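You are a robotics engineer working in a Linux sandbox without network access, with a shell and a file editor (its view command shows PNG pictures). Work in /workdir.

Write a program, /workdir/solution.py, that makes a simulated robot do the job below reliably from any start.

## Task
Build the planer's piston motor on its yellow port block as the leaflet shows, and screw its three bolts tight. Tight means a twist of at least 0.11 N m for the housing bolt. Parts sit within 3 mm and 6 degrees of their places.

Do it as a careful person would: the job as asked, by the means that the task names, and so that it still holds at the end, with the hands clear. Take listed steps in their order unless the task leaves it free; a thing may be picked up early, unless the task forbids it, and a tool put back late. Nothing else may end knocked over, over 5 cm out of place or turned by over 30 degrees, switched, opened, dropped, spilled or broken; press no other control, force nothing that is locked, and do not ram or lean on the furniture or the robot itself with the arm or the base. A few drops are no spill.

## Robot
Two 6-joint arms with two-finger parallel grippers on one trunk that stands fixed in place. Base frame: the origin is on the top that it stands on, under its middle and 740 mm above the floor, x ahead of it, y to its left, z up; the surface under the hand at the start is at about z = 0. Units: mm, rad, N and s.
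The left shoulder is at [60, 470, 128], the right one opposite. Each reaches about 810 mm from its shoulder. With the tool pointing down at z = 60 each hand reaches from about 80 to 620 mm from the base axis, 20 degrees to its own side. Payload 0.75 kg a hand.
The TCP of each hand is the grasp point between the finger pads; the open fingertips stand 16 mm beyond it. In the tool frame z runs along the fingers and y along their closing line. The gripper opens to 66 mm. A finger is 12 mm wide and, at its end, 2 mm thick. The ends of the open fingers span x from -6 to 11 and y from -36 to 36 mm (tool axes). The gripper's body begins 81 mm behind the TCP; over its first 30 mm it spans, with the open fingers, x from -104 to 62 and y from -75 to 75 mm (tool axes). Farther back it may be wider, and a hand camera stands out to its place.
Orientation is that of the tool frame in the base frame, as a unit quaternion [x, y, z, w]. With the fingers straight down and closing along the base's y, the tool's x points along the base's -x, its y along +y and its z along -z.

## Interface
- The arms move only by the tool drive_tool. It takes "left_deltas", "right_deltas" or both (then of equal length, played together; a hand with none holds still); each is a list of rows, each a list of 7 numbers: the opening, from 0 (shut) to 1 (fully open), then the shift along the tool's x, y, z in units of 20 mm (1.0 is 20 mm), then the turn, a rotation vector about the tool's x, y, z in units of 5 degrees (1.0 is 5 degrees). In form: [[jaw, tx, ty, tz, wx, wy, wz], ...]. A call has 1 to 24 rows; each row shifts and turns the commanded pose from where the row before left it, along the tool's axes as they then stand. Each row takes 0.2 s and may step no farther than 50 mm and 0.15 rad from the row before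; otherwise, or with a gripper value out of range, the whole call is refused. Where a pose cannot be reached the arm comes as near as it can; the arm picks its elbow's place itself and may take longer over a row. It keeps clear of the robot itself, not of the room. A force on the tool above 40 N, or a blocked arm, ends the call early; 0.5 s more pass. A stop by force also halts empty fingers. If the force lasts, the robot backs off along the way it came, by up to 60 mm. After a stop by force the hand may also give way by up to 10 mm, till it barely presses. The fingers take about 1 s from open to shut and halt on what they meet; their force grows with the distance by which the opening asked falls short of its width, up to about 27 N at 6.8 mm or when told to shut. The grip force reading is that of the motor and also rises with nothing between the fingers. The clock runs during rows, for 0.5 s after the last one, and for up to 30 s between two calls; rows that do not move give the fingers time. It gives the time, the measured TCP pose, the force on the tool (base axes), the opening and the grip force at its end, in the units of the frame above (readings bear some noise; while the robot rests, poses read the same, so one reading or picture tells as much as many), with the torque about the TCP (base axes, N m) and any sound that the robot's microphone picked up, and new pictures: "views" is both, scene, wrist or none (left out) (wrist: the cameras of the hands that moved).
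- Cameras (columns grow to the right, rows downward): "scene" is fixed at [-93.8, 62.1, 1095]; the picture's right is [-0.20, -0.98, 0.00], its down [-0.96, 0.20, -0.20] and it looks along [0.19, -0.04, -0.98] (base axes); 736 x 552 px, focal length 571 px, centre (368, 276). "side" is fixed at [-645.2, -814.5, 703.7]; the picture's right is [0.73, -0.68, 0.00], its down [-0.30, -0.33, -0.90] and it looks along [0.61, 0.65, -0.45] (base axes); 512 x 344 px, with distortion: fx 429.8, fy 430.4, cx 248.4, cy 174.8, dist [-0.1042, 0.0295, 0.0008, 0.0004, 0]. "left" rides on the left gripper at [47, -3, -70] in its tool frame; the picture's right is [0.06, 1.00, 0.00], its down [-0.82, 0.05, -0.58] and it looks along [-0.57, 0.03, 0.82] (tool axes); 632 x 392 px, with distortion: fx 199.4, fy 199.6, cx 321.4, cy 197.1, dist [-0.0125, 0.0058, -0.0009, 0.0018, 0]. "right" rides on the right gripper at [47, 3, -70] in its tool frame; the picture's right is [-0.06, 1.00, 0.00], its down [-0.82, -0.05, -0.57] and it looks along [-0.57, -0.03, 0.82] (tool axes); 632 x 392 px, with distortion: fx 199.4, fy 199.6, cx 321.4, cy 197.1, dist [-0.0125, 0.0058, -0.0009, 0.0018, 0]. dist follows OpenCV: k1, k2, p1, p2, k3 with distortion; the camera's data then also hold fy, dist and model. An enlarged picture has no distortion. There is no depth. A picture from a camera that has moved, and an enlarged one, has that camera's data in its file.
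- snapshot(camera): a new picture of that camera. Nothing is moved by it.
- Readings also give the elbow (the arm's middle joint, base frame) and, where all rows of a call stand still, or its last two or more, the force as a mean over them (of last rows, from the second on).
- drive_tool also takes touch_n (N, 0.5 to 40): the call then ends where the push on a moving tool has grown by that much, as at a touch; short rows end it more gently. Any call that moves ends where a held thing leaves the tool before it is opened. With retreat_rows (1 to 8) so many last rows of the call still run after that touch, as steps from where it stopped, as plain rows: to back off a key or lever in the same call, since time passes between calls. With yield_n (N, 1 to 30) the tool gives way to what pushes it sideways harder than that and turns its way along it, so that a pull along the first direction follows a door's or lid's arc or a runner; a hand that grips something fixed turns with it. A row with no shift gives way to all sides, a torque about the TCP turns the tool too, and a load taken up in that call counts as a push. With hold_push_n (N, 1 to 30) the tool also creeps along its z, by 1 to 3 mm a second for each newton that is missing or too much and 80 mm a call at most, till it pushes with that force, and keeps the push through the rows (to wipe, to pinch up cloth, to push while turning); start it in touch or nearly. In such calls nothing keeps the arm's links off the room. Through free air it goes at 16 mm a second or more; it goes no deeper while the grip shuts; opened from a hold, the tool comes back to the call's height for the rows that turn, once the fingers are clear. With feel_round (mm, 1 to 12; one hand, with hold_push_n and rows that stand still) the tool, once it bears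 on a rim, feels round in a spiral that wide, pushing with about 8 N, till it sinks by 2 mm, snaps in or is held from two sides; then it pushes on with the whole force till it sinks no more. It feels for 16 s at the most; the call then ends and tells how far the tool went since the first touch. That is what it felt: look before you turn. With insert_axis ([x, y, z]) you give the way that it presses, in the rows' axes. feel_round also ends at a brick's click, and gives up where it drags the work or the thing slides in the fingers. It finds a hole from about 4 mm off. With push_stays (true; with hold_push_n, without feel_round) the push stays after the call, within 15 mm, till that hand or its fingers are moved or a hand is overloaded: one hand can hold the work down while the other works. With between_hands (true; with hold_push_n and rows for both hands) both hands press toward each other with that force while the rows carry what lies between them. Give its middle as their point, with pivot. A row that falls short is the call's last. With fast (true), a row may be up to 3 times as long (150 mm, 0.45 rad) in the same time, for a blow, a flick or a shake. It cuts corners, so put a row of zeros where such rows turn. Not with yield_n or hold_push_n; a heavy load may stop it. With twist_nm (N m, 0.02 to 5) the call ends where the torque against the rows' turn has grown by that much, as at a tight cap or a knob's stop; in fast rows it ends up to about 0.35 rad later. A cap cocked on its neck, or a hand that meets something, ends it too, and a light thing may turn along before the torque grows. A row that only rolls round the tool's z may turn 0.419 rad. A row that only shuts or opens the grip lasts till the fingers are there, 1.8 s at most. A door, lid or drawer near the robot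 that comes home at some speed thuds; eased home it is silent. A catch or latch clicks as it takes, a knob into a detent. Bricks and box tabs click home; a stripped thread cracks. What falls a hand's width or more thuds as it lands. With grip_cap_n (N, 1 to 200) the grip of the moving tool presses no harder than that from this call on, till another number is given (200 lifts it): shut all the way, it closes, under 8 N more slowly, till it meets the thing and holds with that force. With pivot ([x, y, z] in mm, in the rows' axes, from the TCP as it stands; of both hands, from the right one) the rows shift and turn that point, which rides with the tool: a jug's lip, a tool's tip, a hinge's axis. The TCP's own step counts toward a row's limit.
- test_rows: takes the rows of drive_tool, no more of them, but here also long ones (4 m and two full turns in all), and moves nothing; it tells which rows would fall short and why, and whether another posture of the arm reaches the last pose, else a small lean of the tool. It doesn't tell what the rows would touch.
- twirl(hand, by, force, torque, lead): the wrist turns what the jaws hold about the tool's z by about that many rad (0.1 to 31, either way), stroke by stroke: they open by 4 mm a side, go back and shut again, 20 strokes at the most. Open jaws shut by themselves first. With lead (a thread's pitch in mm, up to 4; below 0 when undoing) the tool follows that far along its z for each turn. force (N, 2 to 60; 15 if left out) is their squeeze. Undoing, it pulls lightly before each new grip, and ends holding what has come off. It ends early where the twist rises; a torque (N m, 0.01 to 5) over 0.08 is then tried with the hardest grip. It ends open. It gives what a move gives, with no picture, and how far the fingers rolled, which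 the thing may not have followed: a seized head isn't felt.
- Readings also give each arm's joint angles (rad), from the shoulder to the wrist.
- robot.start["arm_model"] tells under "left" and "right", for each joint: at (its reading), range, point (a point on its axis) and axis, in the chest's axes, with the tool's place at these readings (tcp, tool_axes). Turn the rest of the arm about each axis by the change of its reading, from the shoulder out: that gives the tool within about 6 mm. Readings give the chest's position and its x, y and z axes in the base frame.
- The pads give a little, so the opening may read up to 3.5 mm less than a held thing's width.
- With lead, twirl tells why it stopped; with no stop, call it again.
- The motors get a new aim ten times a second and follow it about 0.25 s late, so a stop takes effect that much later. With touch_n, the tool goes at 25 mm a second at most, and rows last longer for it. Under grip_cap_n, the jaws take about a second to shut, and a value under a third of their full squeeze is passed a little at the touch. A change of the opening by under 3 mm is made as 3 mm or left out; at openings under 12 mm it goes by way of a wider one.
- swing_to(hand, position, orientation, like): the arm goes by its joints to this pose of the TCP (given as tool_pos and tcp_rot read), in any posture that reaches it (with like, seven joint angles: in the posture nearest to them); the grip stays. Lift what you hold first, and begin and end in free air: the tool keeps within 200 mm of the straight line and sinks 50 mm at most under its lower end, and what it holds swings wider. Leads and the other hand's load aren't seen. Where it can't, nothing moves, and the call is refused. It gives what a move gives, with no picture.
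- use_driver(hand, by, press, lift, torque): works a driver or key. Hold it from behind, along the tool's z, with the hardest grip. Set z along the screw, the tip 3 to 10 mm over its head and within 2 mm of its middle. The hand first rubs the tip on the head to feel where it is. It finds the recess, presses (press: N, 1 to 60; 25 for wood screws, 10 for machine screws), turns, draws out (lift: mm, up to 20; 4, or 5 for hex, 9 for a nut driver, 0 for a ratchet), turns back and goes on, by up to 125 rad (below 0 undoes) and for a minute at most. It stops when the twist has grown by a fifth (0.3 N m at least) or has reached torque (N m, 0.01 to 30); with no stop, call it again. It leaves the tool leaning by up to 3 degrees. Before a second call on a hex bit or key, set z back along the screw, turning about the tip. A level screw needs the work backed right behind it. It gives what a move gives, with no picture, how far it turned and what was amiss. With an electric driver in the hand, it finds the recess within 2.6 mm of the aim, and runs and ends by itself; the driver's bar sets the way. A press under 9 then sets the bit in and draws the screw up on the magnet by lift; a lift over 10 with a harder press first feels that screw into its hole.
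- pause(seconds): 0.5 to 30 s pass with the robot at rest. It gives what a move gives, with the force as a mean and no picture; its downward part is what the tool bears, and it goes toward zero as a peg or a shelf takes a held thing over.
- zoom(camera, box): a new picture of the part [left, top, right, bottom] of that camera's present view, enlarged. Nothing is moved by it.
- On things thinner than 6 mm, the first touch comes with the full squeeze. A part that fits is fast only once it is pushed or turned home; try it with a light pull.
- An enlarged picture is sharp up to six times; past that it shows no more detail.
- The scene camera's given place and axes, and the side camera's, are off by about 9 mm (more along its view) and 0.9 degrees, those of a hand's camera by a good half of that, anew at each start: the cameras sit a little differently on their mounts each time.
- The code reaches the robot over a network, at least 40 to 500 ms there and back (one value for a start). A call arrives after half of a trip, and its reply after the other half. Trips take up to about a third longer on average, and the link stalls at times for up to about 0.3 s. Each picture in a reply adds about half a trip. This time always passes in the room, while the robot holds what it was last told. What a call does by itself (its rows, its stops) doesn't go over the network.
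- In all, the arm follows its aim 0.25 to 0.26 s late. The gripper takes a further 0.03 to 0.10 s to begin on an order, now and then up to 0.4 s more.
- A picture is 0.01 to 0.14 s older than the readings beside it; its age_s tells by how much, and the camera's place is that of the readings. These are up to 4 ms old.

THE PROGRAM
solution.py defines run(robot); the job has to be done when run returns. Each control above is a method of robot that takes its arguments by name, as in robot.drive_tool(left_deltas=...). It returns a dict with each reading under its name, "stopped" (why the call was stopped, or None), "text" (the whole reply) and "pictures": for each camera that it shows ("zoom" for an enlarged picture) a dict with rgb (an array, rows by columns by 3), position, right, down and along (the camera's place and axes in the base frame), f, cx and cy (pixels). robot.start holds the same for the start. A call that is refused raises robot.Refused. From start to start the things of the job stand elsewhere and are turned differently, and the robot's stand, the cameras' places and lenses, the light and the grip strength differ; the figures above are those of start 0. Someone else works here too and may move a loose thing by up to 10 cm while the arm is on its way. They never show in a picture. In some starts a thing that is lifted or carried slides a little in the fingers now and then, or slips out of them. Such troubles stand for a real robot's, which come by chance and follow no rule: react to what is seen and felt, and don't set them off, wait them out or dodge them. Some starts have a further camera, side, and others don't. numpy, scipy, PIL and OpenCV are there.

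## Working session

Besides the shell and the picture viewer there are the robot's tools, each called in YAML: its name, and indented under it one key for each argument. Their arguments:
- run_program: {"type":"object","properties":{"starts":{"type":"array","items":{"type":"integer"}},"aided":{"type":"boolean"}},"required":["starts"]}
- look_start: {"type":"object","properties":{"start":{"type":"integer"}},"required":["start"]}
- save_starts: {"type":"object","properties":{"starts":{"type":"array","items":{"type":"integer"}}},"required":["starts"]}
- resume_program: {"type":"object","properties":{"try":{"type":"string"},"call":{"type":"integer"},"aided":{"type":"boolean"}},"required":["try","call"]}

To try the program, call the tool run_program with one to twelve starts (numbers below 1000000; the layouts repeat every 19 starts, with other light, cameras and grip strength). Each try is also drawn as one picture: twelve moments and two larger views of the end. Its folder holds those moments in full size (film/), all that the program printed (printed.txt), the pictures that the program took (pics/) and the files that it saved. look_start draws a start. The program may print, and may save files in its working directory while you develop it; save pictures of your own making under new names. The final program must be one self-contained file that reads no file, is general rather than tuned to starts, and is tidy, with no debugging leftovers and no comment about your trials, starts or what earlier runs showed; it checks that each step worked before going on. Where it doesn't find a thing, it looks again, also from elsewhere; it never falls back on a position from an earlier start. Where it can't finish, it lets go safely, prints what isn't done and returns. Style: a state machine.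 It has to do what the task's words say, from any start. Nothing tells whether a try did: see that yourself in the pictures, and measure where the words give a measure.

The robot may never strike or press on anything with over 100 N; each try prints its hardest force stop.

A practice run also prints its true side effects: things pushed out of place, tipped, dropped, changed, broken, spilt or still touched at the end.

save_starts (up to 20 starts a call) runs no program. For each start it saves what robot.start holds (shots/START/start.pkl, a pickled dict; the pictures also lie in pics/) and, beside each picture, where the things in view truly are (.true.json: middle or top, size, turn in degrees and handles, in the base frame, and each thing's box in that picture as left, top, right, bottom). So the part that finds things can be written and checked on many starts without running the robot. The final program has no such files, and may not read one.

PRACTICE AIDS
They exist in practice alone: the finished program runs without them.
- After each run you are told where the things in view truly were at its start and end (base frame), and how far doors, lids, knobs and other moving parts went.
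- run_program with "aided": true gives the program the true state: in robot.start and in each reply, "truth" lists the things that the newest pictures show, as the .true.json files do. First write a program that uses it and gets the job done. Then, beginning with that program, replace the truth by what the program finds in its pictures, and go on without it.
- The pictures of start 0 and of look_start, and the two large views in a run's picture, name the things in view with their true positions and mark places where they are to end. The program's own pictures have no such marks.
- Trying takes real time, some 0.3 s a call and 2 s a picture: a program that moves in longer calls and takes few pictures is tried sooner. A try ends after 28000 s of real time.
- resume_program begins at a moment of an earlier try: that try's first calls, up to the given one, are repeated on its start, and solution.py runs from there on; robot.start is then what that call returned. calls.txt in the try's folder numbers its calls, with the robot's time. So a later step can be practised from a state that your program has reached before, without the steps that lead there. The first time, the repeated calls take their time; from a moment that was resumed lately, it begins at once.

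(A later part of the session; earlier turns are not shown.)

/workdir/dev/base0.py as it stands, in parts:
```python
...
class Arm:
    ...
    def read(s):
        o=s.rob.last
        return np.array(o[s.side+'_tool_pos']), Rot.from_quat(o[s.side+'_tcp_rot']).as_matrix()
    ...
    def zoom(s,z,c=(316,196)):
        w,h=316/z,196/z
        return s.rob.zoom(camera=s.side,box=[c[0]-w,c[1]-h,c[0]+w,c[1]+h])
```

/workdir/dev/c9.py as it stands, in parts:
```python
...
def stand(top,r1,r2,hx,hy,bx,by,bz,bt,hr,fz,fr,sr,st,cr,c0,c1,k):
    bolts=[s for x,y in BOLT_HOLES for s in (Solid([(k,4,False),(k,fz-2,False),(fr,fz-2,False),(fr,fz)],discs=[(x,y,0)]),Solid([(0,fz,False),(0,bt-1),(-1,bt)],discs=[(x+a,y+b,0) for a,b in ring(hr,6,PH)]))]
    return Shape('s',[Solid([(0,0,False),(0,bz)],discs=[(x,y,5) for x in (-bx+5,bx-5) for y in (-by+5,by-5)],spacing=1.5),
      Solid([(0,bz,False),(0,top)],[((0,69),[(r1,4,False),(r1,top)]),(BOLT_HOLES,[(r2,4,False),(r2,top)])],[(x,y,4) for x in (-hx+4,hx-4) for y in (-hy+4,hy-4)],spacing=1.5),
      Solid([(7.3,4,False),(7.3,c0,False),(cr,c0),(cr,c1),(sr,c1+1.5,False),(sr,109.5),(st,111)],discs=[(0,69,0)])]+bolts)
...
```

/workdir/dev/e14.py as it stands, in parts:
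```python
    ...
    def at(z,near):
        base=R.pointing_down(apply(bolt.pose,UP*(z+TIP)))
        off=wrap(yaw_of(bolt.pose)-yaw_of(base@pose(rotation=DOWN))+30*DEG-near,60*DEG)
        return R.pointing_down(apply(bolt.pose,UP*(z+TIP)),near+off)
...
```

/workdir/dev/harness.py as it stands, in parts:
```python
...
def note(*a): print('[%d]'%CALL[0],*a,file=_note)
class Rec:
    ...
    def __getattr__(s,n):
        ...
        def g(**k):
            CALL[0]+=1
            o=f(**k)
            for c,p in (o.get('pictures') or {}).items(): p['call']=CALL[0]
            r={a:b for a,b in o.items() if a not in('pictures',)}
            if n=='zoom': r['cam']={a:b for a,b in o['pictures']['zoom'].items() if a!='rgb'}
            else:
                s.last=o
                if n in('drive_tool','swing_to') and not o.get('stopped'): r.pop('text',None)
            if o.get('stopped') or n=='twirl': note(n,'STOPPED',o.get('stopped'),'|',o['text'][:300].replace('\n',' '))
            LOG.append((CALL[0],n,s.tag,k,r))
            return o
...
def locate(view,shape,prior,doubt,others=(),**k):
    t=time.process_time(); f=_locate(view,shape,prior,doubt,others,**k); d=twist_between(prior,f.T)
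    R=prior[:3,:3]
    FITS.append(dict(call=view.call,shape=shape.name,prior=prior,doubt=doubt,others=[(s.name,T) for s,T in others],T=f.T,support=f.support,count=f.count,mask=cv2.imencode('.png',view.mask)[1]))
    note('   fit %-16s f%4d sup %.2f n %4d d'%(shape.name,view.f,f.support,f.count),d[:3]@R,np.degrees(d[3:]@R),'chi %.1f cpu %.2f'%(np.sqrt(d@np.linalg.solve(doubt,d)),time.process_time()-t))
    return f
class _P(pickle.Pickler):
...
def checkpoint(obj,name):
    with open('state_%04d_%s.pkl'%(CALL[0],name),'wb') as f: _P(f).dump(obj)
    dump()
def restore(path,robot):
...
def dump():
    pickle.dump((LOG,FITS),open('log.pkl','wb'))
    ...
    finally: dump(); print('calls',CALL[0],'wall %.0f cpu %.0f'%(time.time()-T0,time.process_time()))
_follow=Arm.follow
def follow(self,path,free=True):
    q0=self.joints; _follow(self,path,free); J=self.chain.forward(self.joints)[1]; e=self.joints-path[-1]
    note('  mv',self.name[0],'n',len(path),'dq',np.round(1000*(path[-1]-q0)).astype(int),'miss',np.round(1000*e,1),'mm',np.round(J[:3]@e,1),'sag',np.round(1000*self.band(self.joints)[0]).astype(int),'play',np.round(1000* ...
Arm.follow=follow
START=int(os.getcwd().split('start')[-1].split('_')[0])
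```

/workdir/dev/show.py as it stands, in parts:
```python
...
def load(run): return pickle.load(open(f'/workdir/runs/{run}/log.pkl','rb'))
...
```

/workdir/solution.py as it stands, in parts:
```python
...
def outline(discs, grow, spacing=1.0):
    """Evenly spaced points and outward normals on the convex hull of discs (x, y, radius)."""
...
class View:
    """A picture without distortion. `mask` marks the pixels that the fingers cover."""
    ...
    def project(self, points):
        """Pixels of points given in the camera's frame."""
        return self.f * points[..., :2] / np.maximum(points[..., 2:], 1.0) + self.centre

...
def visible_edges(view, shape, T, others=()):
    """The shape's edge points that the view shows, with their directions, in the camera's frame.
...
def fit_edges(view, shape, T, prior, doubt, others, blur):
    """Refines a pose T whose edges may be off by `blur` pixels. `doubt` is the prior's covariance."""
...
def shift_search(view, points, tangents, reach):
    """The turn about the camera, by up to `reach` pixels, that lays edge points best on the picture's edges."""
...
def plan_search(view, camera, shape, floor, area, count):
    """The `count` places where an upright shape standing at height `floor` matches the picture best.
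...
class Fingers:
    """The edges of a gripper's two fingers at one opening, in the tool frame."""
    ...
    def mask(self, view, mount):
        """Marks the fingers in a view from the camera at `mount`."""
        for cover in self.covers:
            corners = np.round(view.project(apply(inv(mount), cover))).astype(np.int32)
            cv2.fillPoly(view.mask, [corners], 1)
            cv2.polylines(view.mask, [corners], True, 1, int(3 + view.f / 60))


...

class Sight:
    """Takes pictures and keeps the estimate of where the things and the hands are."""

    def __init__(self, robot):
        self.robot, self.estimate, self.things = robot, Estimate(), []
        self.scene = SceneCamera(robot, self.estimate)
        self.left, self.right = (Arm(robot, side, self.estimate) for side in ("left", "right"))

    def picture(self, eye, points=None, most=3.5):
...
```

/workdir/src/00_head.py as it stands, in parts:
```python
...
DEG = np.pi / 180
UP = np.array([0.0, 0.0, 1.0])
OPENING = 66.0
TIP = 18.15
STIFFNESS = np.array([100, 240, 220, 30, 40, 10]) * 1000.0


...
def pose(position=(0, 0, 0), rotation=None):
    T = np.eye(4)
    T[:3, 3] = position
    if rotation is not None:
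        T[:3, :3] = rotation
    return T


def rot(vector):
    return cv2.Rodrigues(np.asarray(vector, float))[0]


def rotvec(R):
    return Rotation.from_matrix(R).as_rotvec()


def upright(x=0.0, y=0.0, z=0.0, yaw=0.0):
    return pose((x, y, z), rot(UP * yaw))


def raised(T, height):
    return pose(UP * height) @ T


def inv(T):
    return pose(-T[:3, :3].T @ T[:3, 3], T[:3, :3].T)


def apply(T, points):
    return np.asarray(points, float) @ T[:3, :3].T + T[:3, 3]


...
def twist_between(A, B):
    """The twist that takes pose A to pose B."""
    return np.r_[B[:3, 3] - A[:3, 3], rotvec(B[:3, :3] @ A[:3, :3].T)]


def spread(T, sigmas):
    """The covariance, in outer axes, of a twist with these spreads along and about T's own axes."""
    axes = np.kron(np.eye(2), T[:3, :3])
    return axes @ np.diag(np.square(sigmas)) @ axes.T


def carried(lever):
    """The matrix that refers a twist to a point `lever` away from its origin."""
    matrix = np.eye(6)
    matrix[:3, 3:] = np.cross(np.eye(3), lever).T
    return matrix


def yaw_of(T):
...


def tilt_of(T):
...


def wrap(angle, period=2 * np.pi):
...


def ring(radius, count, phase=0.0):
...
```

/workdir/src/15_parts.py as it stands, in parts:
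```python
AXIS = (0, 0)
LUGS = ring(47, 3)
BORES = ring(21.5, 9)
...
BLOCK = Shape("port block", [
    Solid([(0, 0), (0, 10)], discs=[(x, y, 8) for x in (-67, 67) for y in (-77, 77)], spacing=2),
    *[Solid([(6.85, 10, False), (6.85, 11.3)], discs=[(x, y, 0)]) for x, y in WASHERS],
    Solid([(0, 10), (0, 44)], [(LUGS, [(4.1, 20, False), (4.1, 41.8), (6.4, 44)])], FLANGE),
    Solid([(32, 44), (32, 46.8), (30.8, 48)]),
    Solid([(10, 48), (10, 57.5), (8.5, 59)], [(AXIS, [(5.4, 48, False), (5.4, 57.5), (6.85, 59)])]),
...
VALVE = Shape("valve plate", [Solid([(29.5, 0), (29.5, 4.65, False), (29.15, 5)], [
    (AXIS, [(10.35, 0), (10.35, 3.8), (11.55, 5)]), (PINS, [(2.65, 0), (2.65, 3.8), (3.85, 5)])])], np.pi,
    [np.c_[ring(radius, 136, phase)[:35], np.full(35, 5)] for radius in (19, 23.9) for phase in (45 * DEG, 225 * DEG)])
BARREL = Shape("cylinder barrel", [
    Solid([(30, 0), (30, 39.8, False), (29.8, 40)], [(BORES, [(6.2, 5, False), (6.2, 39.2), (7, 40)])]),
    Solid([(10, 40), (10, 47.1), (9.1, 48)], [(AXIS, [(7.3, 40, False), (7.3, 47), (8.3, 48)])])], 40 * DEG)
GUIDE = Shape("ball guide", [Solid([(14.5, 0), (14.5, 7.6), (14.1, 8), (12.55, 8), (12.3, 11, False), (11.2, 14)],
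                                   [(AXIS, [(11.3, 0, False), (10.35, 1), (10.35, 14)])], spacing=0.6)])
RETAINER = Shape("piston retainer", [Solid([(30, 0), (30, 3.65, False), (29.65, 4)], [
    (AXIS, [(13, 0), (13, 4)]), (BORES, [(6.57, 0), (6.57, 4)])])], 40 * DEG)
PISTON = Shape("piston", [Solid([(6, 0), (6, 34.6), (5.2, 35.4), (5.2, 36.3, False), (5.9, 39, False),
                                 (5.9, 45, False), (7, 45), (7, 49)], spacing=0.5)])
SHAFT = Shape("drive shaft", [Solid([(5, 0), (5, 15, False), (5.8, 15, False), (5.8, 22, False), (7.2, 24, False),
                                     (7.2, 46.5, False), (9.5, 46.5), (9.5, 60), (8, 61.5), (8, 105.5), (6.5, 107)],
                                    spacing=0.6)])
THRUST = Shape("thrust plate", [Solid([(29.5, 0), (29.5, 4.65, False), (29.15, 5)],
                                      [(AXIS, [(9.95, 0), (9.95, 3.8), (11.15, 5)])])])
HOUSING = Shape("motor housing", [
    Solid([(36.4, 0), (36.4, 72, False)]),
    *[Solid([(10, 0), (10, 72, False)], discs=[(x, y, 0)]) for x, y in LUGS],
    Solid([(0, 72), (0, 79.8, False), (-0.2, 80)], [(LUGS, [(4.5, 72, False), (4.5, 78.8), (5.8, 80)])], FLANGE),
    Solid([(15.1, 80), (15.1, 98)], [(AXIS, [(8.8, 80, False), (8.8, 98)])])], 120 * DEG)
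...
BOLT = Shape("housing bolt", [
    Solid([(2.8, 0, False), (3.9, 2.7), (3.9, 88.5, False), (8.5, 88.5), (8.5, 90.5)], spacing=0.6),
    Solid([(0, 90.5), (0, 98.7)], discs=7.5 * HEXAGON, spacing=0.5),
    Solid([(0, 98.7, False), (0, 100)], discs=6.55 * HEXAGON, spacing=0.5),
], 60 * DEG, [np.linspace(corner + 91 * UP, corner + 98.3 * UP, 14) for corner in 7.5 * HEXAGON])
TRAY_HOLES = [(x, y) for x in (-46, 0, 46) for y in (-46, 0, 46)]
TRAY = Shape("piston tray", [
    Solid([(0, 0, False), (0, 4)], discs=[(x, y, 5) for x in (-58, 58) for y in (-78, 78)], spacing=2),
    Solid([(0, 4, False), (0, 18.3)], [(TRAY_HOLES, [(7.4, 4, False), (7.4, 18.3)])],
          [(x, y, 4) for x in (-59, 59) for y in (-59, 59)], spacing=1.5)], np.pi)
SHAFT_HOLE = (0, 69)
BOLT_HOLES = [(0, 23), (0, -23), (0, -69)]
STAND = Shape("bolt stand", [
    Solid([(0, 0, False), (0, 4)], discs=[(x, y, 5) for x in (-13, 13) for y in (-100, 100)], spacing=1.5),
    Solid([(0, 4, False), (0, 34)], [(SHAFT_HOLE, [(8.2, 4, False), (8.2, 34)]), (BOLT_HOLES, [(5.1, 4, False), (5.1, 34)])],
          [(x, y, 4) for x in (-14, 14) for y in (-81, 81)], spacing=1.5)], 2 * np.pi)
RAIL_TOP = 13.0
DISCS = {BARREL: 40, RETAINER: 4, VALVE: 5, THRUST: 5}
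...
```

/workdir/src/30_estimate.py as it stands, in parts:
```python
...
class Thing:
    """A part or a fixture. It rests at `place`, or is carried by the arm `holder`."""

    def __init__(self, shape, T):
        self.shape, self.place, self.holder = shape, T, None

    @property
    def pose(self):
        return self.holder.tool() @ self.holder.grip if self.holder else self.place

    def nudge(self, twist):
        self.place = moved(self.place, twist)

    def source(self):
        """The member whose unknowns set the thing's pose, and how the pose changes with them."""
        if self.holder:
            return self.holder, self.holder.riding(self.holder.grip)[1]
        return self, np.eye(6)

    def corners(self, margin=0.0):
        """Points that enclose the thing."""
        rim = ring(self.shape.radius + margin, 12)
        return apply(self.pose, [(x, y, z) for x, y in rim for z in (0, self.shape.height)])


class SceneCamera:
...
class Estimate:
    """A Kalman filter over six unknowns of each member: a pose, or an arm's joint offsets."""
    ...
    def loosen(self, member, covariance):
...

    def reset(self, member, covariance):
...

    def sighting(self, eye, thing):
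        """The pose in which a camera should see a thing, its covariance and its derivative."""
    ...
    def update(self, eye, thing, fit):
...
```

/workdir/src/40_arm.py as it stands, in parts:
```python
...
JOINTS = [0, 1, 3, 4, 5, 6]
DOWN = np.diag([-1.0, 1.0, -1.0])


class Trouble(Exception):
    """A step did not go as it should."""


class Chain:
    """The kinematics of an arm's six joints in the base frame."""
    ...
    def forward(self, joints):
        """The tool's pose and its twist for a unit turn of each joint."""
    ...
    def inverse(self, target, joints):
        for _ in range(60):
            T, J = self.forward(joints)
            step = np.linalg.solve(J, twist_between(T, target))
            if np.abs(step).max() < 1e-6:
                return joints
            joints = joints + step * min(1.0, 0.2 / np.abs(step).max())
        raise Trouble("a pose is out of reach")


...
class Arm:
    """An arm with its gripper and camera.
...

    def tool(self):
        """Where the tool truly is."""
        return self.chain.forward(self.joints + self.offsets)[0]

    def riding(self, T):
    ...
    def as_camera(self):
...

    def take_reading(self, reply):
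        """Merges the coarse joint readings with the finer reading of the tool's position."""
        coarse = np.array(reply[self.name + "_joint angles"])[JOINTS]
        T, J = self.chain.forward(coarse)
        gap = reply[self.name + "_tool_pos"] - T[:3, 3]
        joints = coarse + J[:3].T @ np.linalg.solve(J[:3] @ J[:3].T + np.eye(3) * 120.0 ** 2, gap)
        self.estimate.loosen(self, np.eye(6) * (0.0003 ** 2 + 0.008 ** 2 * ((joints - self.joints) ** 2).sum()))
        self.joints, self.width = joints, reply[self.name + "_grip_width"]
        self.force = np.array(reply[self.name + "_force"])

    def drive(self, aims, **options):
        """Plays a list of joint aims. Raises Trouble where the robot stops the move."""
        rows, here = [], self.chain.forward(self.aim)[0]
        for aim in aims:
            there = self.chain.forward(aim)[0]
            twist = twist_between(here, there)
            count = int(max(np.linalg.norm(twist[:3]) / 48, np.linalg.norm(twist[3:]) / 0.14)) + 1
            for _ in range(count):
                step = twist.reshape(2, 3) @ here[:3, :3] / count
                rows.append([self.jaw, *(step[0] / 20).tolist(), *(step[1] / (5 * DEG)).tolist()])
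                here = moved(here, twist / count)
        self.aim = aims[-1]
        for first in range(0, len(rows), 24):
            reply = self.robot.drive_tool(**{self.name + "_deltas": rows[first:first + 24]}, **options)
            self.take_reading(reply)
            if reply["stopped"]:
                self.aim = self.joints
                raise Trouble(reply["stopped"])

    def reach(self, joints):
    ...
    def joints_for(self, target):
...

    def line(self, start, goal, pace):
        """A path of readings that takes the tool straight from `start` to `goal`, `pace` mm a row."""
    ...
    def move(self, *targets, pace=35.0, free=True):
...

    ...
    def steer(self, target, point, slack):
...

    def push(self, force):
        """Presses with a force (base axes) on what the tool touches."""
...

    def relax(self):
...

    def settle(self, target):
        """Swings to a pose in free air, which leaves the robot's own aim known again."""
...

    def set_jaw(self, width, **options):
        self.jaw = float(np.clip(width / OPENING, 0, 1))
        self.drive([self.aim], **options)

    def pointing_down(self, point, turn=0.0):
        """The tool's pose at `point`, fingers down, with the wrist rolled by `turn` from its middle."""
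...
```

```bash
cd /workdir && cp -r src dev/src_022 && python3 - <<'E'
import re
def sub(path,a,b,n=1):
    s=open(path).read(); assert s.count(a)>=1,(path,a); open(path,'w').write(s.replace(a,b) if n==0 else s.replace(a,b,n))
# ---- head
sub('src/00_head.py','''def raised(T, height):''','''def pointing_down(point, heading):
    """A tool pose with the fingers straight down and the camera facing along `heading`."""
    return pose(point, rot(UP * heading) @ DOWN)


def raised(T, height):''')
sub('src/00_head.py','''OPENING = 66.0''','''DOWN = np.diag([-1.0, 1.0, -1.0])
OPENING = 66.0''')
sub('src/00_head.py','''STIFFNESS = np.array([100, 240, 220, 30, 40, 10]) * 1000.0
''','''

class Trouble(Exception):
    """A step did not go as it should."""
''')
# ---- parts
sub('src/15_parts.py','''spacing=0.6)])
THRUST''','''spacing=0.6)], 40 * DEG)
THRUST''')
# ---- estimate
sub('src/30_estimate.py','''    def __init__(self, shape, T):
        self.shape, self.place, self.holder = shape, T, None
''','''    def __init__(self, shape, rack=None):
        self.shape, self.rack, self.place, self.holder = shape, rack, None, None
''')
sub('src/30_estimate.py','''    """A part or a fixture. It rests at `place`, or is carried by the arm `holder`."""''',
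'''    """A part or a fixture. It rests at `place`, maybe in a `rack`, or is carried by the arm `holder`."""''')
# ---- arm
sub('src/40_arm.py','''DOWN = np.diag([-1.0, 1.0, -1.0])


class Trouble(Exception):
    """A step did not go as it should."""
''','''STIFFNESS = np.array([100, 240, 220, 30, 40, 10]) * 1000.0
''')
sub('src/40_arm.py','''            if np.abs(step).max() < 1e-6:
                return joints
''','''            if np.abs(step).max() < 1e-6 and joints[2] > 0.15:
                return np.r_[joints[:5], wrap(joints[5])]
''')
sub('src/40_arm.py','''        self.force = np.array(reply[self.name + "_force"])
''','''        self.twist = reply[self.name + "_ft_torque"][2]
''')
sub('src/40_arm.py','''        self.aim = aims[-1]
        for first in range(0, len(rows), 24):
            reply = self.robot.drive_tool(**{self.name + "_deltas": rows[first:first + 24]}, **options)
            self.take_reading(reply)
            if reply["stopped"]:
                self.aim = self.joints
                raise Trouble(reply["stopped"])
''','''        stop = self.play(rows, aims[-1])
        if stop:
            raise Trouble(stop)

    def play(self, rows, aim, **options):
        """Sends rows that end at `aim`. Tells why the robot stopped them, if it did."""
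        for first in range(0, len(rows), 24):
            reply = self.robot.drive_tool(**{self.name + "_deltas": rows[first:first + 24]}, **options)
            self.take_reading(reply)
            if reply["stopped"]:
                self.aim = self.joints
                return reply["stopped"]
        self.aim = aim
        return None

    def roll(self, angle, pace, **options):
        """Turns the last joint alone, `pace` rad a row. Tells why the robot stopped it, if it did."""
        count = int(abs(angle) / pace) + 1
        rows = [[self.jaw, 0, 0, 0, 0, 0, angle / count / (5 * DEG)]] * count
        return self.play(rows, self.aim + angle * np.eye(6)[5], **options)
''')
sub('src/40_arm.py','''    def drive(self, aims, **options):''','''    def drive(self, aims):''')
s=open('src/40_arm.py').read()
s=s[:s.index('    def set_jaw')]+'''    def set_jaw(self, width):
        self.jaw = float(np.clip(width / OPENING, 0, 1))
        self.drive([self.aim])

    def bearing(self, point):
        """The direction from the shoulder to a point: the heading at which the wrist is not rolled."""
        dx, dy = np.asarray(point)[:2] - self.chain.points[0, :2]
        return np.arctan2(dy, dx)
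'''
s=s.replace('''    def tool(self):
        """Where the tool truly is."""
        return self.chain.forward(self.joints + self.offsets)[0]
''','''    def tool(self, joints=None):
        """Where the tool truly is, at the present readings or at the given ones."""
        return self.chain.forward((self.joints if joints is None else joints) + self.offsets)[0]
''')
open('src/40_arm.py','w').write(s)
E
cat > src/50_sight.py <<'E'


# ---------------------------------------------------------------------------------------- sight

class Sight:
    """Takes pictures and keeps the estimate of where the things and the hands are."""

    def __init__(self, robot):
        self.robot, self.estimate, self.things = robot, Estimate(), []
        self.scene = SceneCamera(robot, self.estimate)
        self.arms = [Arm(robot, side, self.estimate) for side in ("left", "right")]

    def picture(self, eye, points=None, most=3.5):
        """A new view, enlarged as far as still shows all the points."""
        size = np.array(eye.lens.mask.shape[::-1], float)
        half, middle = size / 2, size / 2
        if points is not None:
            pixels = np.clip(eye.lens.project(apply(inv(eye.as_camera()[0]), points)), 0, size)
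            half = half * max((np.ptp(pixels, axis=0) / size).max(), 1 / most)
            middle = np.clip((pixels.min(axis=0) + pixels.max(axis=0)) / 2, half, size - half)
        box = np.round(np.r_[middle - half, middle + half]).astype(int).tolist()
        view = View(self.robot.zoom(camera=eye.name, box=box)["pictures"]["zoom"])
        if eye is not self.scene:
            Fingers(eye.width).mask(view, eye.mount)
        return view

    def calibrate(self, arm):
        """Finds where the hand's camera sits, from the edges of the fingers. Tells whether it did."""
        view, fingers, nominal = self.picture(arm), Fingers(arm.width), inv(arm.mount)
        view.mask[:] = 0
        lever = carried(nominal[:3, 3])
        doubt = lever @ np.diag(np.square([4, 4, 5, 0.007, 0.007, 0.007])) @ lever.T
        fits = []
        for depth in np.arange(-12, 13, 3):
            T = pose((0, 0, depth)) @ nominal
            T[:3, 3] = shift_search(view, *visible_edges(view, fingers, T), 30) @ T[:3, 3]
            fits.append(fit_edges(view, fingers, T, nominal, doubt, (), 3))
        fit = max(fits, key=lambda fit: fit.support)
        if fit.support > 0.55:
            arm.mount = inv(fit.T)
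        return fit.support > 0.55

    def expect(self, thing, T, shift, rise=0.3, lean=0.002, turn=0.03):
        """Notes that a thing rests near T, within about so many mm and rad."""
        thing.place, thing.holder = T, None
        self.estimate.reset(thing, np.diag(np.square([shift, shift, rise, lean, lean, turn])))
        if thing not in self.things:
            self.things.append(thing)

    def forget(self, thing):
        if thing in self.things:
            self.things.remove(thing)

    def screens(self, eye, thing):
        """What may hide part of a thing from a camera, as (shape, pose in the camera's frame)."""
        back = inv(eye.as_camera()[0])

        def cone(thing):
            middle = apply(back @ thing.pose, UP * thing.shape.height / 2)
            distance = np.linalg.norm(middle)
            return middle / distance, np.arcsin(min(1, np.hypot(thing.shape.radius, thing.shape.height / 2) / distance))
        axis, angle = cone(thing)
        return [(other.shape, back @ other.pose) for other in self.things
                if other is not thing and np.arccos(np.clip(cone(other)[0] @ axis, -1, 1)) < angle + cone(other)[1]]

    def match(self, eye, view, thing):
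        T, doubt, _ = self.estimate.sighting(eye, thing)
        return locate(view, thing.shape, T, doubt, self.screens(eye, thing))

    def observe(self, eye, view, thing):
        """Fits a thing in a view and takes the fit into the estimate. Tells whether it was seen."""
        fit = self.match(eye, view, thing)
        if fit.support > SEEN:
            self.estimate.update(eye, thing, fit)
        return fit.support > SEEN

    def look(self, arm, *things, focus=None, margin=10.0):
        """One picture from a hand: checks its load and places the things. Tells whether the last was seen."""
        focus = list(things[-1:] if focus is None else focus) + ([arm.load] if arm.load else [])
        view = self.picture(arm, np.vstack([thing.corners(margin) for thing in focus]))
        if arm.load:
            self.check_grip(arm, view)
        seen = [self.observe(arm, view, thing) for thing in things]
        return all(seen[-1:])

    def check_grip(self, arm, view):
        """Measures how the load sits in the fingers, where it may have slid."""
        T = inv(arm.mount) @ arm.grip
        axes = np.kron(np.eye(2), arm.mount[:3, :3].T) @ carried(arm.grip[:3, 3] - [0, 0, TIP - 4])
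        fit, slid = (locate(view, arm.load.shape, T, axes @ np.diag(np.square(sigmas)) @ axes.T)
                     for sigmas in ([1, 0.5, 1.5, 0.008, 0.02, 0.03], [3, 0.5, 4, 0.008, 0.08, 0.06]))
        if slid.support > fit.support + 0.06:
            fit = slid
        if fit.support < 0.15:
            raise Trouble("the %s is not seen in the fingers" % arm.load.shape.name)
        arm.grip = arm.mount @ fit.T

    def tile(self, eye, area, margin):
        """A view of an area (x0, y0, x1, y1), together with that area."""
        x0, y0, x1, y1 = area
        corners = [(x, y, z) for x in (x0 - margin, x1 + margin) for y in (y0 - margin, y1 + margin) for z in (0, 50)]
        return self.picture(eye, corners, 6), area

    def search(self, eye, tiles, thing, floors):
        """Searches views, each in its own area, for a thing that stands upright on one of the floors."""
        camera, shape = eye.as_camera()[0], thing.shape
        self.forget(thing)
        places = [(score, T, view) for view, area in tiles for floor in floors
                  for score, T in plan_search(view, camera, shape, floor, area, 4) if not self.occupied(T, shape)]
        fits = []
        for _, T, view in sorted(places, key=lambda place: -place[0])[:4]:
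            seen = inv(camera) @ T
            fits.append((locate(view, shape, seen, spread(seen, [2, 2, 10, 0.015, 0.015, 0.03])), T, view))
        for fit, T, view in sorted(fits, key=lambda entry: -entry[0].support):
            if fit.support > (0.3 if shape.radius > 70 else 0.42) and self.is_kind(view, shape, fit.T):
                self.expect(thing, T, 40, 0.3 + np.ptp(floors), turn=0.1)
                self.estimate.update(eye, thing, fit)
                return True
        return False

    def occupied(self, T, shape):
        """Whether a known thing stands where this one would."""
        return any(solid.gaps(apply(inv(thing.pose), [T[:3, 3]]))[0] < 0.3 * min(shape.radius, 30)
                   for thing in self.things for solid in thing.shape.solids if solid.top > 3.5)

    def is_kind(self, view, shape, T):
        """Whether the view shows that shape at T, and not another part with the same round outline."""
        if shape not in DISCS:
            return True
        supports = {}
        for rival, face in DISCS.items():
            place = T @ upright(z=DISCS[shape] - face)
            supports[rival] = locate(view, rival, place, spread(place, [0.7, 0.7, 3, 0.01, 0.01, 2])).support
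        return shape is next(rival for rival in DISCS if supports[rival] > 0.85 * max(supports.values()))
E
sed -i 's/^class Sight:/SEEN = 0.25\n\n\nclass Sight:/' src/50_sight.py
cat > src/60_hands.py <<'E'


# ------------------------------------------------------------------------------------- handling

# For each part: the height of the fingertips above its foot, its width there, and the tool's lean.
GRIPS = {VALVE: (-1.0, 59, 0), BARREL: (24.0, 60, 0), GUIDE: (1.0, 29, 0), RETAINER: (-2.0, 60, 0),
         PISTON: (41.0, 14, 0), SHAFT: (90.0, 16, 0), THRUST: (-1.5, 59, 0),
         HOUSING: (83.0, 30, 9 * DEG), BOLT: (91.8, 13, 12 * DEG)}
PAD = 1.5
CRUISE = 125.0
BENCH = (0, -400, 450, 400)


def hand_points(width):
    """Points on the outside of a gripper and its camera, in the tool frame."""
    fingers = [(x, sign * (width / 2 + 2 + 0.55 * back), TIP - back)
               for back in (0, 15, 30, 45, 60) for x in (-3 - 0.35 * back, 8 + 0.2 * back) for sign in (-1, 1)]
    body = [(x, y, -81) for x in np.linspace(-104, 62, 6) for y in np.linspace(-75, 75, 6)]
    camera = [(x, y, -55) for x in (35, 70) for y in (-25, 0, 25)]
    return np.array(fingers + body + camera)


def split(area, size):
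    """An area (x0, y0, x1, y1), cut into pieces no larger than `size`."""
    xs, ys = (np.linspace(area[i], area[i + 2], int((area[i + 2] - area[i]) / size) + 2) for i in (0, 1))
    return [(x0, y0, x1, y1) for x0, x1 in zip(xs, xs[1:]) for y0, y1 in zip(ys, ys[1:])]


class Hands(Sight):
    """Moves the hands among the things, looks for parts and takes hold of them."""

    def __init__(self, robot):
        super().__init__(robot)
        self.arm = self.arms[0]

    def obstacles(self, points, but):
        """For each solid in the room, how far the points lie beside it, and the height of its top."""
        return [(solid.gaps(apply(inv(thing.pose), points)), thing.pose[2, 3] + solid.top)
                for thing in self.things if thing is not but for solid in thing.shape.solids]

    def clearance(self, tool, width, thing):
        """How far a hand at a thing stays from the others, and from a leaflet that leans back behind them."""
        points = apply(tool, hand_points(width))
        behind = max(other.pose[0, 3] + min(other.shape.radius, 60) for other in self.things
                     if abs(other.pose[1, 3] - thing.pose[1, 3]) < 200 and other.pose[0, 3] < thing.pose[0, 3] + 150)
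        wall = behind + 25 + 0.55 * points[:, 2] - points[:, 0]
        return min(wall.min(), *(np.maximum(gaps, points[:, 2] - top).min()
                                 for gaps, top in self.obstacles(points, thing)))

    def headroom(self, arm, tool):
        """The least height at which a tool pose, with the arm's load, is well above everything."""
        points = hand_points(arm.width)
        if arm.load:
            shape = arm.load.shape
            foot = np.r_[ring(shape.radius, 12), ring(shape.radius / 3, 3)]
            points = np.r_[points, apply(arm.grip, np.c_[foot, np.zeros(len(foot))])]
        points = apply(tool, points)
        lifts = [top + 15 - points[gaps < 22, 2].min() for gaps, top in self.obstacles(points, arm.load)
                 if gaps.min() < 22]
        return tool[2, 3] + max(0, CRUISE - points[:, 2].min(), *lifts)

    def travel(self, arm, target):
        """Carries the tool over everything on its way, and down to the target."""
        poses = [arm.tool(joints) for joints in [arm.joints] + arm.line(arm.joints, arm.joints_for(target), 25)]
        needs = np.array([self.headroom(arm, T) for T in poses])
        heights = np.minimum(np.maximum.accumulate(needs), np.maximum.accumulate(needs[::-1])[::-1])
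        arm.move(*[raised(T, height - T[2, 3]) for T, height in zip(poses, heights)], target)

    def hover(self, arm, point, height, turn=0.0):
        """Brings the hand over a point, or as near as it comfortably reaches."""
        bearing, shoulder = arm.bearing(point), arm.chain.points[0, :2]
        reach = np.clip(np.linalg.norm(point[:2] - shoulder), 160, 495)
        self.travel(arm, pointing_down((*(shoulder + ring(reach, 1, bearing)[0]), height), bearing + turn))

    def park(self, arm):
        self.hover(arm, arm.chain.points[0] + [290, 0, 0], 240)

    def call_arm(self, point):
        """Makes the arm on that point's side the working one, with the other out of its way."""
        arm = min(self.arms, key=lambda arm: np.linalg.norm(arm.chain.points[0, :2] - point[:2]))
        if arm is not self.arm:
            self.park(self.arm)
            self.arm = arm
        return arm

    def seek(self, thing, floors, near=None):
        """Looks for a thing with the hands' cameras: round a point first, then all over the bench."""
        areas = split(BENCH, 160)
        if near is not None:
            areas.sort(key=lambda area: np.linalg.norm(np.reshape(area, (2, 2)).mean(axis=0) - near[:2]))
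            areas.insert(0, (*(near[:2] - 110), *(near[:2] + 110)))
        self.forget(thing)
        for area in areas:
            middle = np.reshape(area, (2, 2)).mean(axis=0)
            arm = self.call_arm(middle)
            arm.jaw = 1.0
            self.hover(arm, middle - ring(35, 1, arm.bearing(middle))[0], 235)
            if self.search(arm, [self.tile(arm, area, thing.shape.radius)], thing, floors):
                return
        raise Trouble("the %s is nowhere to be seen" % thing.shape.name)

    def grasp_pose(self, thing, heading):
        height, _, lean = GRIPS[thing.shape]
        tips = apply(thing.pose, UP * max(height, 1.0 - thing.pose[2, 3]))
        return pointing_down(tips, heading) @ pose(rotation=rot([0, -lean, 0])) @ pose((-PAD, 0, -TIP))

    def sight(self, arm, thing, margin, *marks):
        if not self.look(arm, *marks, thing, margin=margin):
            raise Trouble("the %s is not where it was" % thing.shape.name)

    def grasp(self, arm, thing, headings, best):
        """Takes hold of an upright thing, at the one of the headings that leaves room and is near `best`."""
        height, width, _ = GRIPS[thing.shape]
        opening, depth, tips = min(OPENING, width + 12), thing.shape.height - height, UP * TIP
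        heading = max(headings, key=lambda heading: min(self.clearance(self.grasp_pose(thing, heading), opening, thing), 12)
                      - 6 * wrap(heading - best) ** 2)

        def hand(above):
            return raised(self.grasp_pose(thing, heading), above)
        arm.jaw = opening / OPENING
        self.travel(arm, hand(max(depth + 45, CRUISE - thing.pose[2, 3] - height)))
        self.sight(arm, thing, 35, *[thing.rack] if thing.rack else [])
        arm.move(hand(depth + 9), pace=15)
        self.sight(arm, thing, 12)
        arm.steer(hand(depth + 4), tips, [1, 1, 2.5, 0.015, 0.015, 0.02])
        arm.move(hand(1), pace=8)
        self.sight(arm, thing, 10)
        arm.steer(hand(0), tips, [0.8, 0.8, 1.1, 0.012, 0.012, 0.02])
        arm.set_jaw(0)
        if abs(arm.width - width + 1.5) > 3.5:
            raise Trouble("the fingers missed the %s" % thing.shape.name)
        arm.load, arm.grip = thing, inv(arm.tool()) @ thing.pose
        arm.grip[1, 3], thing.holder = 0, arm
        self.look(arm)
        arm.move(raised(arm.tool(), 40), pace=8, free=False)

    def let_go(self, arm, T):
        """Opens the fingers, expects the load to come to rest at T, and draws the hand off."""
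        thing = arm.load
        arm.relax()
        arm.set_jaw(arm.width + 9)
        arm.load = None
        self.expect(thing, T, 0.8, 2.5, 0.015)
        arm.move(raised(arm.tool(), thing.shape.height - GRIPS[thing.shape][0] + 30), pace=8, free=False)
E
cat > src/70_fitting.py <<'E'


# -------------------------------------------------------------------------------------- fitting

SHIFTS = np.c_[np.r_[np.zeros((3, 2)), ring(0.9, 5), ring(1.6, 6)], np.zeros(14)]
TURNS = np.c_[np.zeros((14, 2)), DEG * np.array([0, 4, -4, 8, -8, 12, -12, 16, -16, 20, 2, -2, 6, -6])]
TIGHT = 0.16
PITCH = 1.25


class Level:
    """A point on a thing that the foot of a part has to pass, or to end at.

    `tries` lists the shifts and turns with which to try again where the part is held up there.
    """

    def __init__(self, thing, z, at=AXIS, tries=SHIFTS):
        self.thing, self.point, self.tries = thing, np.array([*at, z], float), tries

    def position(self):
        return apply(self.thing.pose, self.point)


class Step:
    """A part, the narrow places on its way, its seat, and the things to steer by.

    The part ends turned like the thing that bears its seat. The fingertips stay `tips` above the seat.
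    """

    def __init__(self, part, gates, seat, marks, tips=-50.0):
        self.part, self.gates, self.seat, self.marks, self.tips = part, gates, seat, marks, tips
        self.origin, self.troubles = None, 0

    def place(self):
        return upright(*self.seat.position(), yaw_of(self.seat.thing.pose))


class Fitter(Hands):
    """Leads held parts through narrow places to their seats, and drives the bolts."""

    def watch(self, step):
        self.look(self.arm, *step.marks, focus=step.marks[1:])

    def over(self, step, level, height, shift=(0, 0, 0)):
        """The tool's pose that holds the part upright, with its foot `height` above a level."""
        foot = level.position() + [*shift[:2], height]
        return upright(*foot, yaw_of(step.place()) + shift[2]) @ inv(self.arm.grip)

    def height(self, step, level):
        return step.part.pose[2, 3] - level.position()[2]

    def lowest(self, step, level):
        """How low the foot may be led, as a height above a level: a little past the seat, if the fingers allow."""
        tips = apply(inv(self.arm.grip), UP * TIP)[2]
        return step.seat.position()[2] - level.position()[2] + max(-3.0, step.tips + 0.5 - tips)

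    def sink(self, step, level, height, shift):
        """Lowers the part in short stages, so that it never presses hard where it is held up."""
        start = self.height(step, level)
        for stage in np.linspace(start, height, int(abs(start - height) / 14) + 2)[1:]:
            self.arm.move(self.over(step, level, stage, shift), pace=5, free=False)
            if self.height(step, level) > stage + 6:
                raise Trouble("the %s is held up" % step.part.shape.name)

    def enter(self, step, gate, shift):
        """Lowers the part through a gate; where it is held up, lifts it and aims anew. Gives the shift that did it."""
        arm, turn = self.arm, shift * [0, 0, 1]
        slack = [0.6, 0.6, 1.5, 0.012, 0.012, 0.012 if step.part.shape.period else 0.1]
        for shift in gate.tries + turn:
            arm.steer(self.over(step, gate, 2.5, shift), arm.grip[:3, 3], slack)
            self.watch(step)
            arm.steer(self.over(step, gate, 2.5, shift), arm.grip[:3, 3], slack)
            goal = max(-6.5, self.lowest(step, gate))
            arm.move(self.over(step, gate, goal, shift), pace=3, free=False)
            if self.height(step, gate) < max(-2.8, self.height(step, gate) - self.height(step, step.seat) + 2):
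                return shift
            arm.move(raised(arm.tool(), 4), free=False)
        raise Trouble("the %s does not go in" % step.part.shape.name)

    def insert(self, step):
        """Carries the part through its gates and down to its seat."""
        shift = np.zeros(3)
        self.travel(self.arm, self.over(step, step.gates[0], 20))
        self.watch(step)
        self.arm.move(self.over(step, step.gates[0], 4), pace=8)
        for gate in step.gates:
            if self.height(step, gate) > 6:
                self.sink(step, gate, 3, shift * [0, 0, 1])
            shift = self.enter(step, gate, shift)
        end = self.lowest(step, step.seat)
        self.sink(step, step.seat, end, shift * [0, 0, 1])
        self.watch(step)
        if self.height(step, step.seat) > max(end, 0) + 2.8:
            raise Trouble("the %s does not reach its seat" % step.part.shape.name)

    def is_seated(self, step):
        error = twist_between(step.place(), step.part.pose)
        turn = wrap(error[5], step.part.shape.period) if step.part.shape in (VALVE, RETAINER, HOUSING) else 0
        return np.hypot(*error[:2]) < 2.8 and abs(error[2]) < 2.8 and max(tilt_of(step.part.pose), abs(turn)) < 5 * DEG

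    def on_head(self, bolt, above):
        """The tool's pose over a bolt's head, square to its flats, with the wrist rolled far back."""
        heading = self.arm.bearing(bolt.pose[:3, 3]) + 2.2
        heading += wrap(yaw_of(bolt.pose) + 30 * DEG - heading, 60 * DEG)
        return pointing_down(apply(bolt.pose, UP * 92) + UP * (TIP + above), heading)

    def stroke(self, step):
        """Turns a bolt as far as the wrist goes. Tells whether it stopped and then bore the full twist."""
        arm, bolt, tips = self.arm, step.part, UP * TIP
        arm.move(self.on_head(bolt, 1), pace=5)
        self.sight(arm, bolt, 10, *step.marks)
        arm.steer(self.on_head(bolt, 0), tips, [0.7, 0.7, 1.0, 0.012, 0.012, 0.06])
        arm.set_jaw(0)
        if abs(arm.width - GRIPS[BOLT][1] + 0.5) > 2.2:
            raise Trouble("the fingers missed the bolt's head")
        arm.push(-4 * UP)
        start, twists = arm.joints[5], [0]
        stopped = arm.roll(2.6 - start, 0.25, twist_nm=TIGHT)
        turned = arm.joints[5] - start
        if stopped:
            twists = [arm.twist for _ in range(3) if not arm.roll(0.07, 0.1)]
        bolt.place = bolt.place @ upright(z=-PITCH * turned / (2 * np.pi), yaw=-turned)
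        self.estimate.loosen(bolt, np.diag(np.square([0.2, 0.2, 0.7, 0, 0, 0.1])))
        arm.relax()
        arm.set_jaw(21)
        return len(twists) == 3 and np.median(twists) > TIGHT
E
cat > src/80_job.py <<'E'


# ------------------------------------------------------------------------------------------ job

class Job(Fitter):
    """The state machine. Each state does one piece of the work, checks it, and gives the next state."""

    def __init__(self, robot):
        super().__init__(robot)
        self.block, self.tray, self.stand = Thing(BLOCK), Thing(TRAY), Thing(STAND)
        self.pistons = [Thing(PISTON, self.tray) for _ in TRAY_HOLES]
        self.shaft, self.bolts = Thing(SHAFT, self.stand), [Thing(BOLT, self.stand) for _ in BOLT_HOLES]
        self.plates = [Thing(shape) for shape in (VALVE, RETAINER, THRUST)]
        self.loose = [Thing(shape) for shape in (HOUSING, BARREL, GUIDE)]
        self.steps = self.leaflet()
        self.untightened = self.steps[-len(self.bolts):]
        self.rail, self.setbacks = None, 0

    def leaflet(self):
        """The steps in the leaflet's order."""
        block, shaft = self.block, self.shaft
        (valve, retainer, thrust), (housing, barrel, guide) = self.plates, self.loose
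        stack = [block, barrel, retainer]
        return [
            Step(valve, [Level(block, 59)], Level(block, 48), [block], 0),
            Step(barrel, [Level(block, 59)], Level(block, 53), [block]),
            Step(guide, [Level(barrel, 48)], Level(barrel, 40), [block, barrel], 0),
            Step(retainer, [Level(guide, 14)], Level(barrel, 48), [block, barrel, guide], -7),
            *[Step(piston, [Level(retainer, 4, bore), Level(barrel, 40, bore)], Level(barrel, 7, bore), stack, 50)
              for piston, bore in zip(self.pistons, BORES)],
            Step(shaft, [Level(barrel, 48), Level(barrel, 17.6, tries=TURNS), Level(block, 59)], Level(barrel, 1.3), stack),
            Step(thrust, [Level(shaft, 107), Level(shaft, 61.5)], Level(barrel, 56), [block, barrel, shaft], -3),
            Step(housing, [Level(block, 114), Level(block, 89.5), Level(block, 48)], Level(block, 44), [block]),
            *[Step(bolt, [Level(housing, 80, lug)], Level(housing, -2, lug), [block, housing])
              for bolt, lug in zip(self.bolts, LUGS)]]

    @property
    def step(self):
        return (self.steps + self.untightened)[0]

    def run(self, state):
        while state:
            try:
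                state = state()
            except (Trouble, self.robot.Refused, np.linalg.LinAlgError) as trouble:
                print("Trouble:", trouble)
                state = self.after_trouble(state)

    def after_trouble(self, state):
        if state == self.give_up or not self.steps + self.untightened:
            return self.report
        self.step.troubles += 1
        if self.step.troubles > 6:
            return self.give_up
        return state if state in (self.survey, self.measure) else self.recover

    def survey(self):
        """Clears the scene camera's view, and finds the fixtures and the loose parts in it."""
        for arm in self.arms:
            arm.settle(raised(arm.tool(), 15))
            self.park(arm)
        whole, tiles = [self.tile(self.scene, BENCH, 25)], [self.tile(self.scene, area, 40) for area in split(BENCH, 300)]
        for thing in (self.block, self.tray, self.stand):
            self.search(self.scene, whole, thing, [0])
        for thing in self.loose[:2] + self.plates + self.loose[2:]:
            self.search(self.scene, tiles, thing, [RAIL_TOP if thing in self.plates else 0])
        return self.measure

    def measure(self):
        """Tunes both hands' cameras on the block, places the racks, and finds what is still missing."""
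        if self.block not in self.things:
            self.seek(self.block, [0])
        for arm in self.arms[::-1]:
            self.tune(self.call_arm(arm.chain.points[0]))
            if arm is self.arms[1]:
                self.read_racks()
        for thing in self.loose + self.plates:
            if thing not in self.things:
                self.seek(thing, [RAIL_TOP if thing in self.plates else 0], self.plates[0].place[:3, 3]
                          if self.plates[0] in self.things else None)
        places = np.array([plate.pose[:2, 3] for plate in self.plates])
        self.rail = np.arctan2(*np.linalg.svd(places - places.mean(axis=0))[2][0][::-1])
        self.step.troubles = 0
        return self.fetch

    def tune(self, arm):
        arm.jaw = 1.0
        for height, turn in ((200, 0), (170, 1.2), (170, -1.2), (150, 0)):
            self.hover(arm, self.block.pose[:3, 3], height, turn)
            if self.calibrate(arm):
                break
        else:
            raise Trouble("the fingers are not seen")
        self.sight(arm, self.block, 50)
        for turn in (0.6, -0.6):
            self.hover(arm, self.block.pose[:3, 3], 145, turn)
            self.sight(arm, self.block, 10)

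    def read_racks(self):
        """Places the tray and the stand, and what stands in them."""
        for rack in (self.tray, self.stand):
            if rack not in self.things:
                self.seek(rack, [0])
            arm = self.call_arm(rack.pose[:3, 3])
            for turn in (0, 1):
                self.hover(arm, rack.pose[:3, 3], 190, turn)
                self.sight(arm, rack, 25)
        view, ends = self.picture(arm, self.stand.corners()), []
        for yaw in (0, np.pi):
            self.expect(self.shaft, self.stand.pose @ upright(yaw=yaw) @ upright(*SHAFT_HOLE, 4), 1, lean=0.02)
            ends.append((self.match(arm, view, self.shaft).support, yaw))
        self.stand.place = self.stand.place @ upright(yaw=max(ends)[1])
        for part, hole in zip([self.shaft] + self.bolts + self.pistons, [SHAFT_HOLE] + BOLT_HOLES + TRAY_HOLES):
            self.expect(part, part.rack.pose @ upright(*hole, 4), 0.9, 0.5, 0.02, 0.5 if part in self.bolts else 0.01)
        for bolt in self.bolts:
            self.observe(arm, view, bolt)

    def fetch(self):
        """Takes the next part, so that the wrist is little rolled at its seat."""
        step = self.step
        part, period = step.part, step.part.shape.period
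        arm = self.call_arm(part.pose[:3, 3])
        turn = wrap(yaw_of(part.pose) - yaw_of(step.place()))
        rest = wrap(turn, period) if period else 0
        part.place = part.place @ upright(yaw=rest - turn)
        headings = np.arange(24) * 15 * DEG
        if part.shape is BOLT:
            headings = yaw_of(part.pose) + np.arange(30, 360, 60) * DEG
        elif part in self.plates and abs(part.pose[2, 3] - RAIL_TOP) < 6:
            headings = [self.rail, self.rail + np.pi]
        step.origin = part.pose
        self.grasp(arm, part, headings, arm.bearing(step.seat.position()) + rest)
        return self.fit

    def fit(self):
        """Sets the held part in its place."""
        step = self.step
        self.insert(step)
        self.let_go(self.arm, upright(*step.seat.position(), yaw_of(step.part.pose)))
        return self.check

    def check(self):
        """Makes sure that the part sits where it belongs."""
        step = self.step
        if not (self.look(self.arm, *step.marks, step.part, margin=20) and self.is_seated(step)):
            raise Trouble("the %s is not seated" % step.part.shape.name)
        self.steps.pop(0).troubles = 0
        return self.fetch if self.steps else self.tighten

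    def tighten(self):
        """Screws the next bolt down until it bears the twist with its head on the housing."""
        step, arm = self.step, self.arm
        bolt, arm.jaw = step.part, 21 / OPENING
        self.travel(arm, self.on_head(bolt, 18))
        self.sight(arm, bolt, 10, *step.marks)
        arm.steer(self.on_head(bolt, 11), UP * TIP, [0.8, 0.8, 2, 0.012, 0.012, 0.06])
        for _ in range(12):
            if self.stroke(step):
                break
        else:
            raise Trouble("a bolt does not get tight")
        arm.move(raised(arm.tool(), 25), pace=8, free=False)
        self.sight(arm, bolt, 10, *step.marks)
        if self.height(step, step.gates[0]) > -86.5:
            raise Trouble("a bolt sticks before its head is down")
        self.untightened.pop(0)
        return self.tighten if self.untightened else self.finish

    def recover(self):
        """Draws the hand back, and goes on from what it still holds."""
        step, arm = self.step, self.arm
        if arm.load and abs(arm.width - GRIPS[step.part.shape][1]) < 6:
            arm.move(raised(arm.tool(), max(10, 10 - self.height(step, step.gates[0])) if
                            np.hypot(*(step.part.pose[:2, 3] - step.seat.position()[:2])) < 30 else 10), pace=8, free=False)
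            return self.fit
        if arm.load:
            arm.load = None
            self.expect(step.part, upright(*arm.tool()[:2, 3], step.origin[2, 3], yaw_of(step.origin)), 3, 1, 0.02, 0.2)
        arm.set_jaw(min(OPENING, GRIPS[step.part.shape][1] + 12))
        arm.move(raised(arm.tool(), self.headroom(arm, arm.tool()) - arm.tool()[2, 3] + 1), pace=12, free=False)
        arm.settle(raised(arm.tool(), 5))
        return self.find if self.steps else self.tighten

    def find(self):
        """Looks for the part again: where it was last known, then farther off."""
        step, arm = self.step, self.arm
        part, near = step.part, step.part.pose[:3, 3]
        self.expect(part, part.pose, 4, 2, 0.03, 0.2)
        if self.look(arm, *step.marks[:1] if np.hypot(*(near - step.seat.position())[:2]) < 30 else [], part, margin=30):
            return self.check if self.is_seated(step) else self.fetch
        self.seek(part, [0, RAIL_TOP] if part in self.plates else [0], near)
        return self.fetch

    def give_up(self):
        """Sets a held part down where it came from."""
        arm = self.arm
        if arm.load:
            self.travel(arm, raised(self.step.origin, 45) @ inv(arm.grip))
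            arm.move(self.step.origin @ inv(arm.grip), pace=5, free=False)
            self.let_go(arm, self.step.origin)
        return self.finish

    def finish(self):
        self.park(self.arm)
        return self.report

    def report(self):
        if self.steps:
            print("Not fitted:", ", ".join(step.part.shape.name for step in self.steps))
        if self.untightened:
            print("Bolts not tight:", len(self.untightened))
        else:
            print("The motor is built and its bolts are tight.")
        return None


def run(robot):
    cv2.setNumThreads(1)
    job = Job(robot)
    job.run(job.survey)
E
python3 - <<'E'
s=open('/workdir/dev/harness.py').read()
s=s[:s.index('_follow=Arm.follow')]
s+='''_follow=Arm.follow
def follow(self,path,free=True):
    q0=self.joints; _follow(self,path,free); J=self.chain.forward(self.joints)[1]; e=self.joints-path[-1]
    note('  mv',self.name[0],'n',len(path),'dq',np.round(1000*(path[-1]-q0)).astype(int),'mm',np.round(J[:3]@e,1),'tcp',np.round(self.tool()[:3,3],1),'' if free else 'contact')
Arm.follow=follow
START=int(os.getcwd().split('start')[-1].split('_')[0])
def _state(name):
    f=getattr(Job,name)
    def g(self):
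        left=self.steps+self.untightened; st=left[0] if left else None
        note('STATE',name,st and st.part.shape.name,len(self.steps),'t=%.0f'%self.robot.last['time'])
        try: r=f(self)
        except Exception as e:
            note('TROUBLE',name,st and st.part.shape.name,len(self.steps),repr(e)[:200]); raise
        finally:
            if name=='check':
                e=twist_between(st.place(),st.part.pose); note('PLACED',st.part.shape.name,e[:3],e[3:]/DEG)
        if name=='fetch': note('GRASPED',st.part.shape.name,self.arm.width,self.arm.grip[:3,3],rotvec(self.arm.grip[:3,:3]@DOWN)/DEG)
        if name in('survey','measure'):
            for t in self.things: note('   at',t.shape.name,t.pose[:3,3],'%.1f'%(yaw_of(t.pose)/DEG))
        if name in('check','measure','tighten','fetch'): self.next=r.__name__; checkpoint(self,'%s%d'%(name,len(self.steps)))
        return r
    g.__name__=name; setattr(Job,name,g)
for _n in 'survey measure fetch fit check tighten recover find give_up finish'.split(): _state(_n)
_height=Fitter.height
def _h(self,step,level):
    h=_height(self,step,level); c=sys._getframe(1).f_code.co_name
    if c in('enter','insert','sink','tighten') and (CALL[0],id(level))!=getattr(self,'_l',0): note(' h',c,'z%.0f'%level.position()[2],step.part.pose[:3,3]-level.position(),'F',self.robot.last[self.arm.name+'_force']); self._l=(CALL[0],id(level))
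    return h
Fitter.height=_h
_cg=Sight.check_grip
def _cg2(self,arm,view):
    g=arm.grip; _cg(self,arm,view); d=twist_between(g,arm.grip)
    if np.abs(d[:3]).max()>1.5 or np.abs(d[3:]).max()>0.03: note('SLID',arm.load.shape.name,d[:3],d[3:]/DEG)
Sight.check_grip=_cg2
_roll=Arm.roll
def _roll2(self,a,p,**k):
    r=_roll(self,a,p,**k); note(' roll %.2f'%a,'q %.2f'%self.joints[5],'twist',self.twist,'w',self.width,'STOP' if r else ''); return r
Arm.roll=_roll2
def resume(rob,run,name):
    import glob
    job=restore(sorted(glob.glob('/workdir/runs/%s/state_*_%s.pkl'%(run,name)))[0],rob); return job
def dev_main(rob):
    job=Job(rob); job.run(job.survey)
'''
s=s.replace('''            if o.get('stopped') or n=='twirl': note(n,'STOPPED',o.get('stopped'),'|',o['text'][:300].replace('\\n',' '))''',
'''            if o.get('stopped'): note(n,'STOPPED',o.get('stopped'))
            for a in o:
                if 'sound' in a or 'heard' in a: note('SOUND',a,o[a])''')
s=s.replace("with open('state_%04d_%s.pkl'%(CALL[0],name),'wb') as f: _P(f).dump(obj)\n    dump()","with open('state_%04d_%s.pkl'%(CALL[0],name),'wb') as f: _P(f).dump(obj)\n    if name.startswith('check'): dump()")
open('/workdir/dev/harness.py','w').write(s)
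E
cat > build.sh <<'E'
#!/bin/bash
# usage: build.sh final | build.sh [experiment.py ...]
cd /workdir
if [ "$1" = final ]; then cat src/*.py > solution.py; else cat src/*.py dev/harness.py "$@" > solution.py; fi
python3 -m py_compile solution.py && wc -l solution.py
E
./build.sh; python3 -m pyflakes solution.py 2>/dev/null | head; df -h /workdir | tail -1; du -sh runs
```

```text
1580 solution.py
/dev/vda        252G  2.4G   79G   3% /
879M	runs
```

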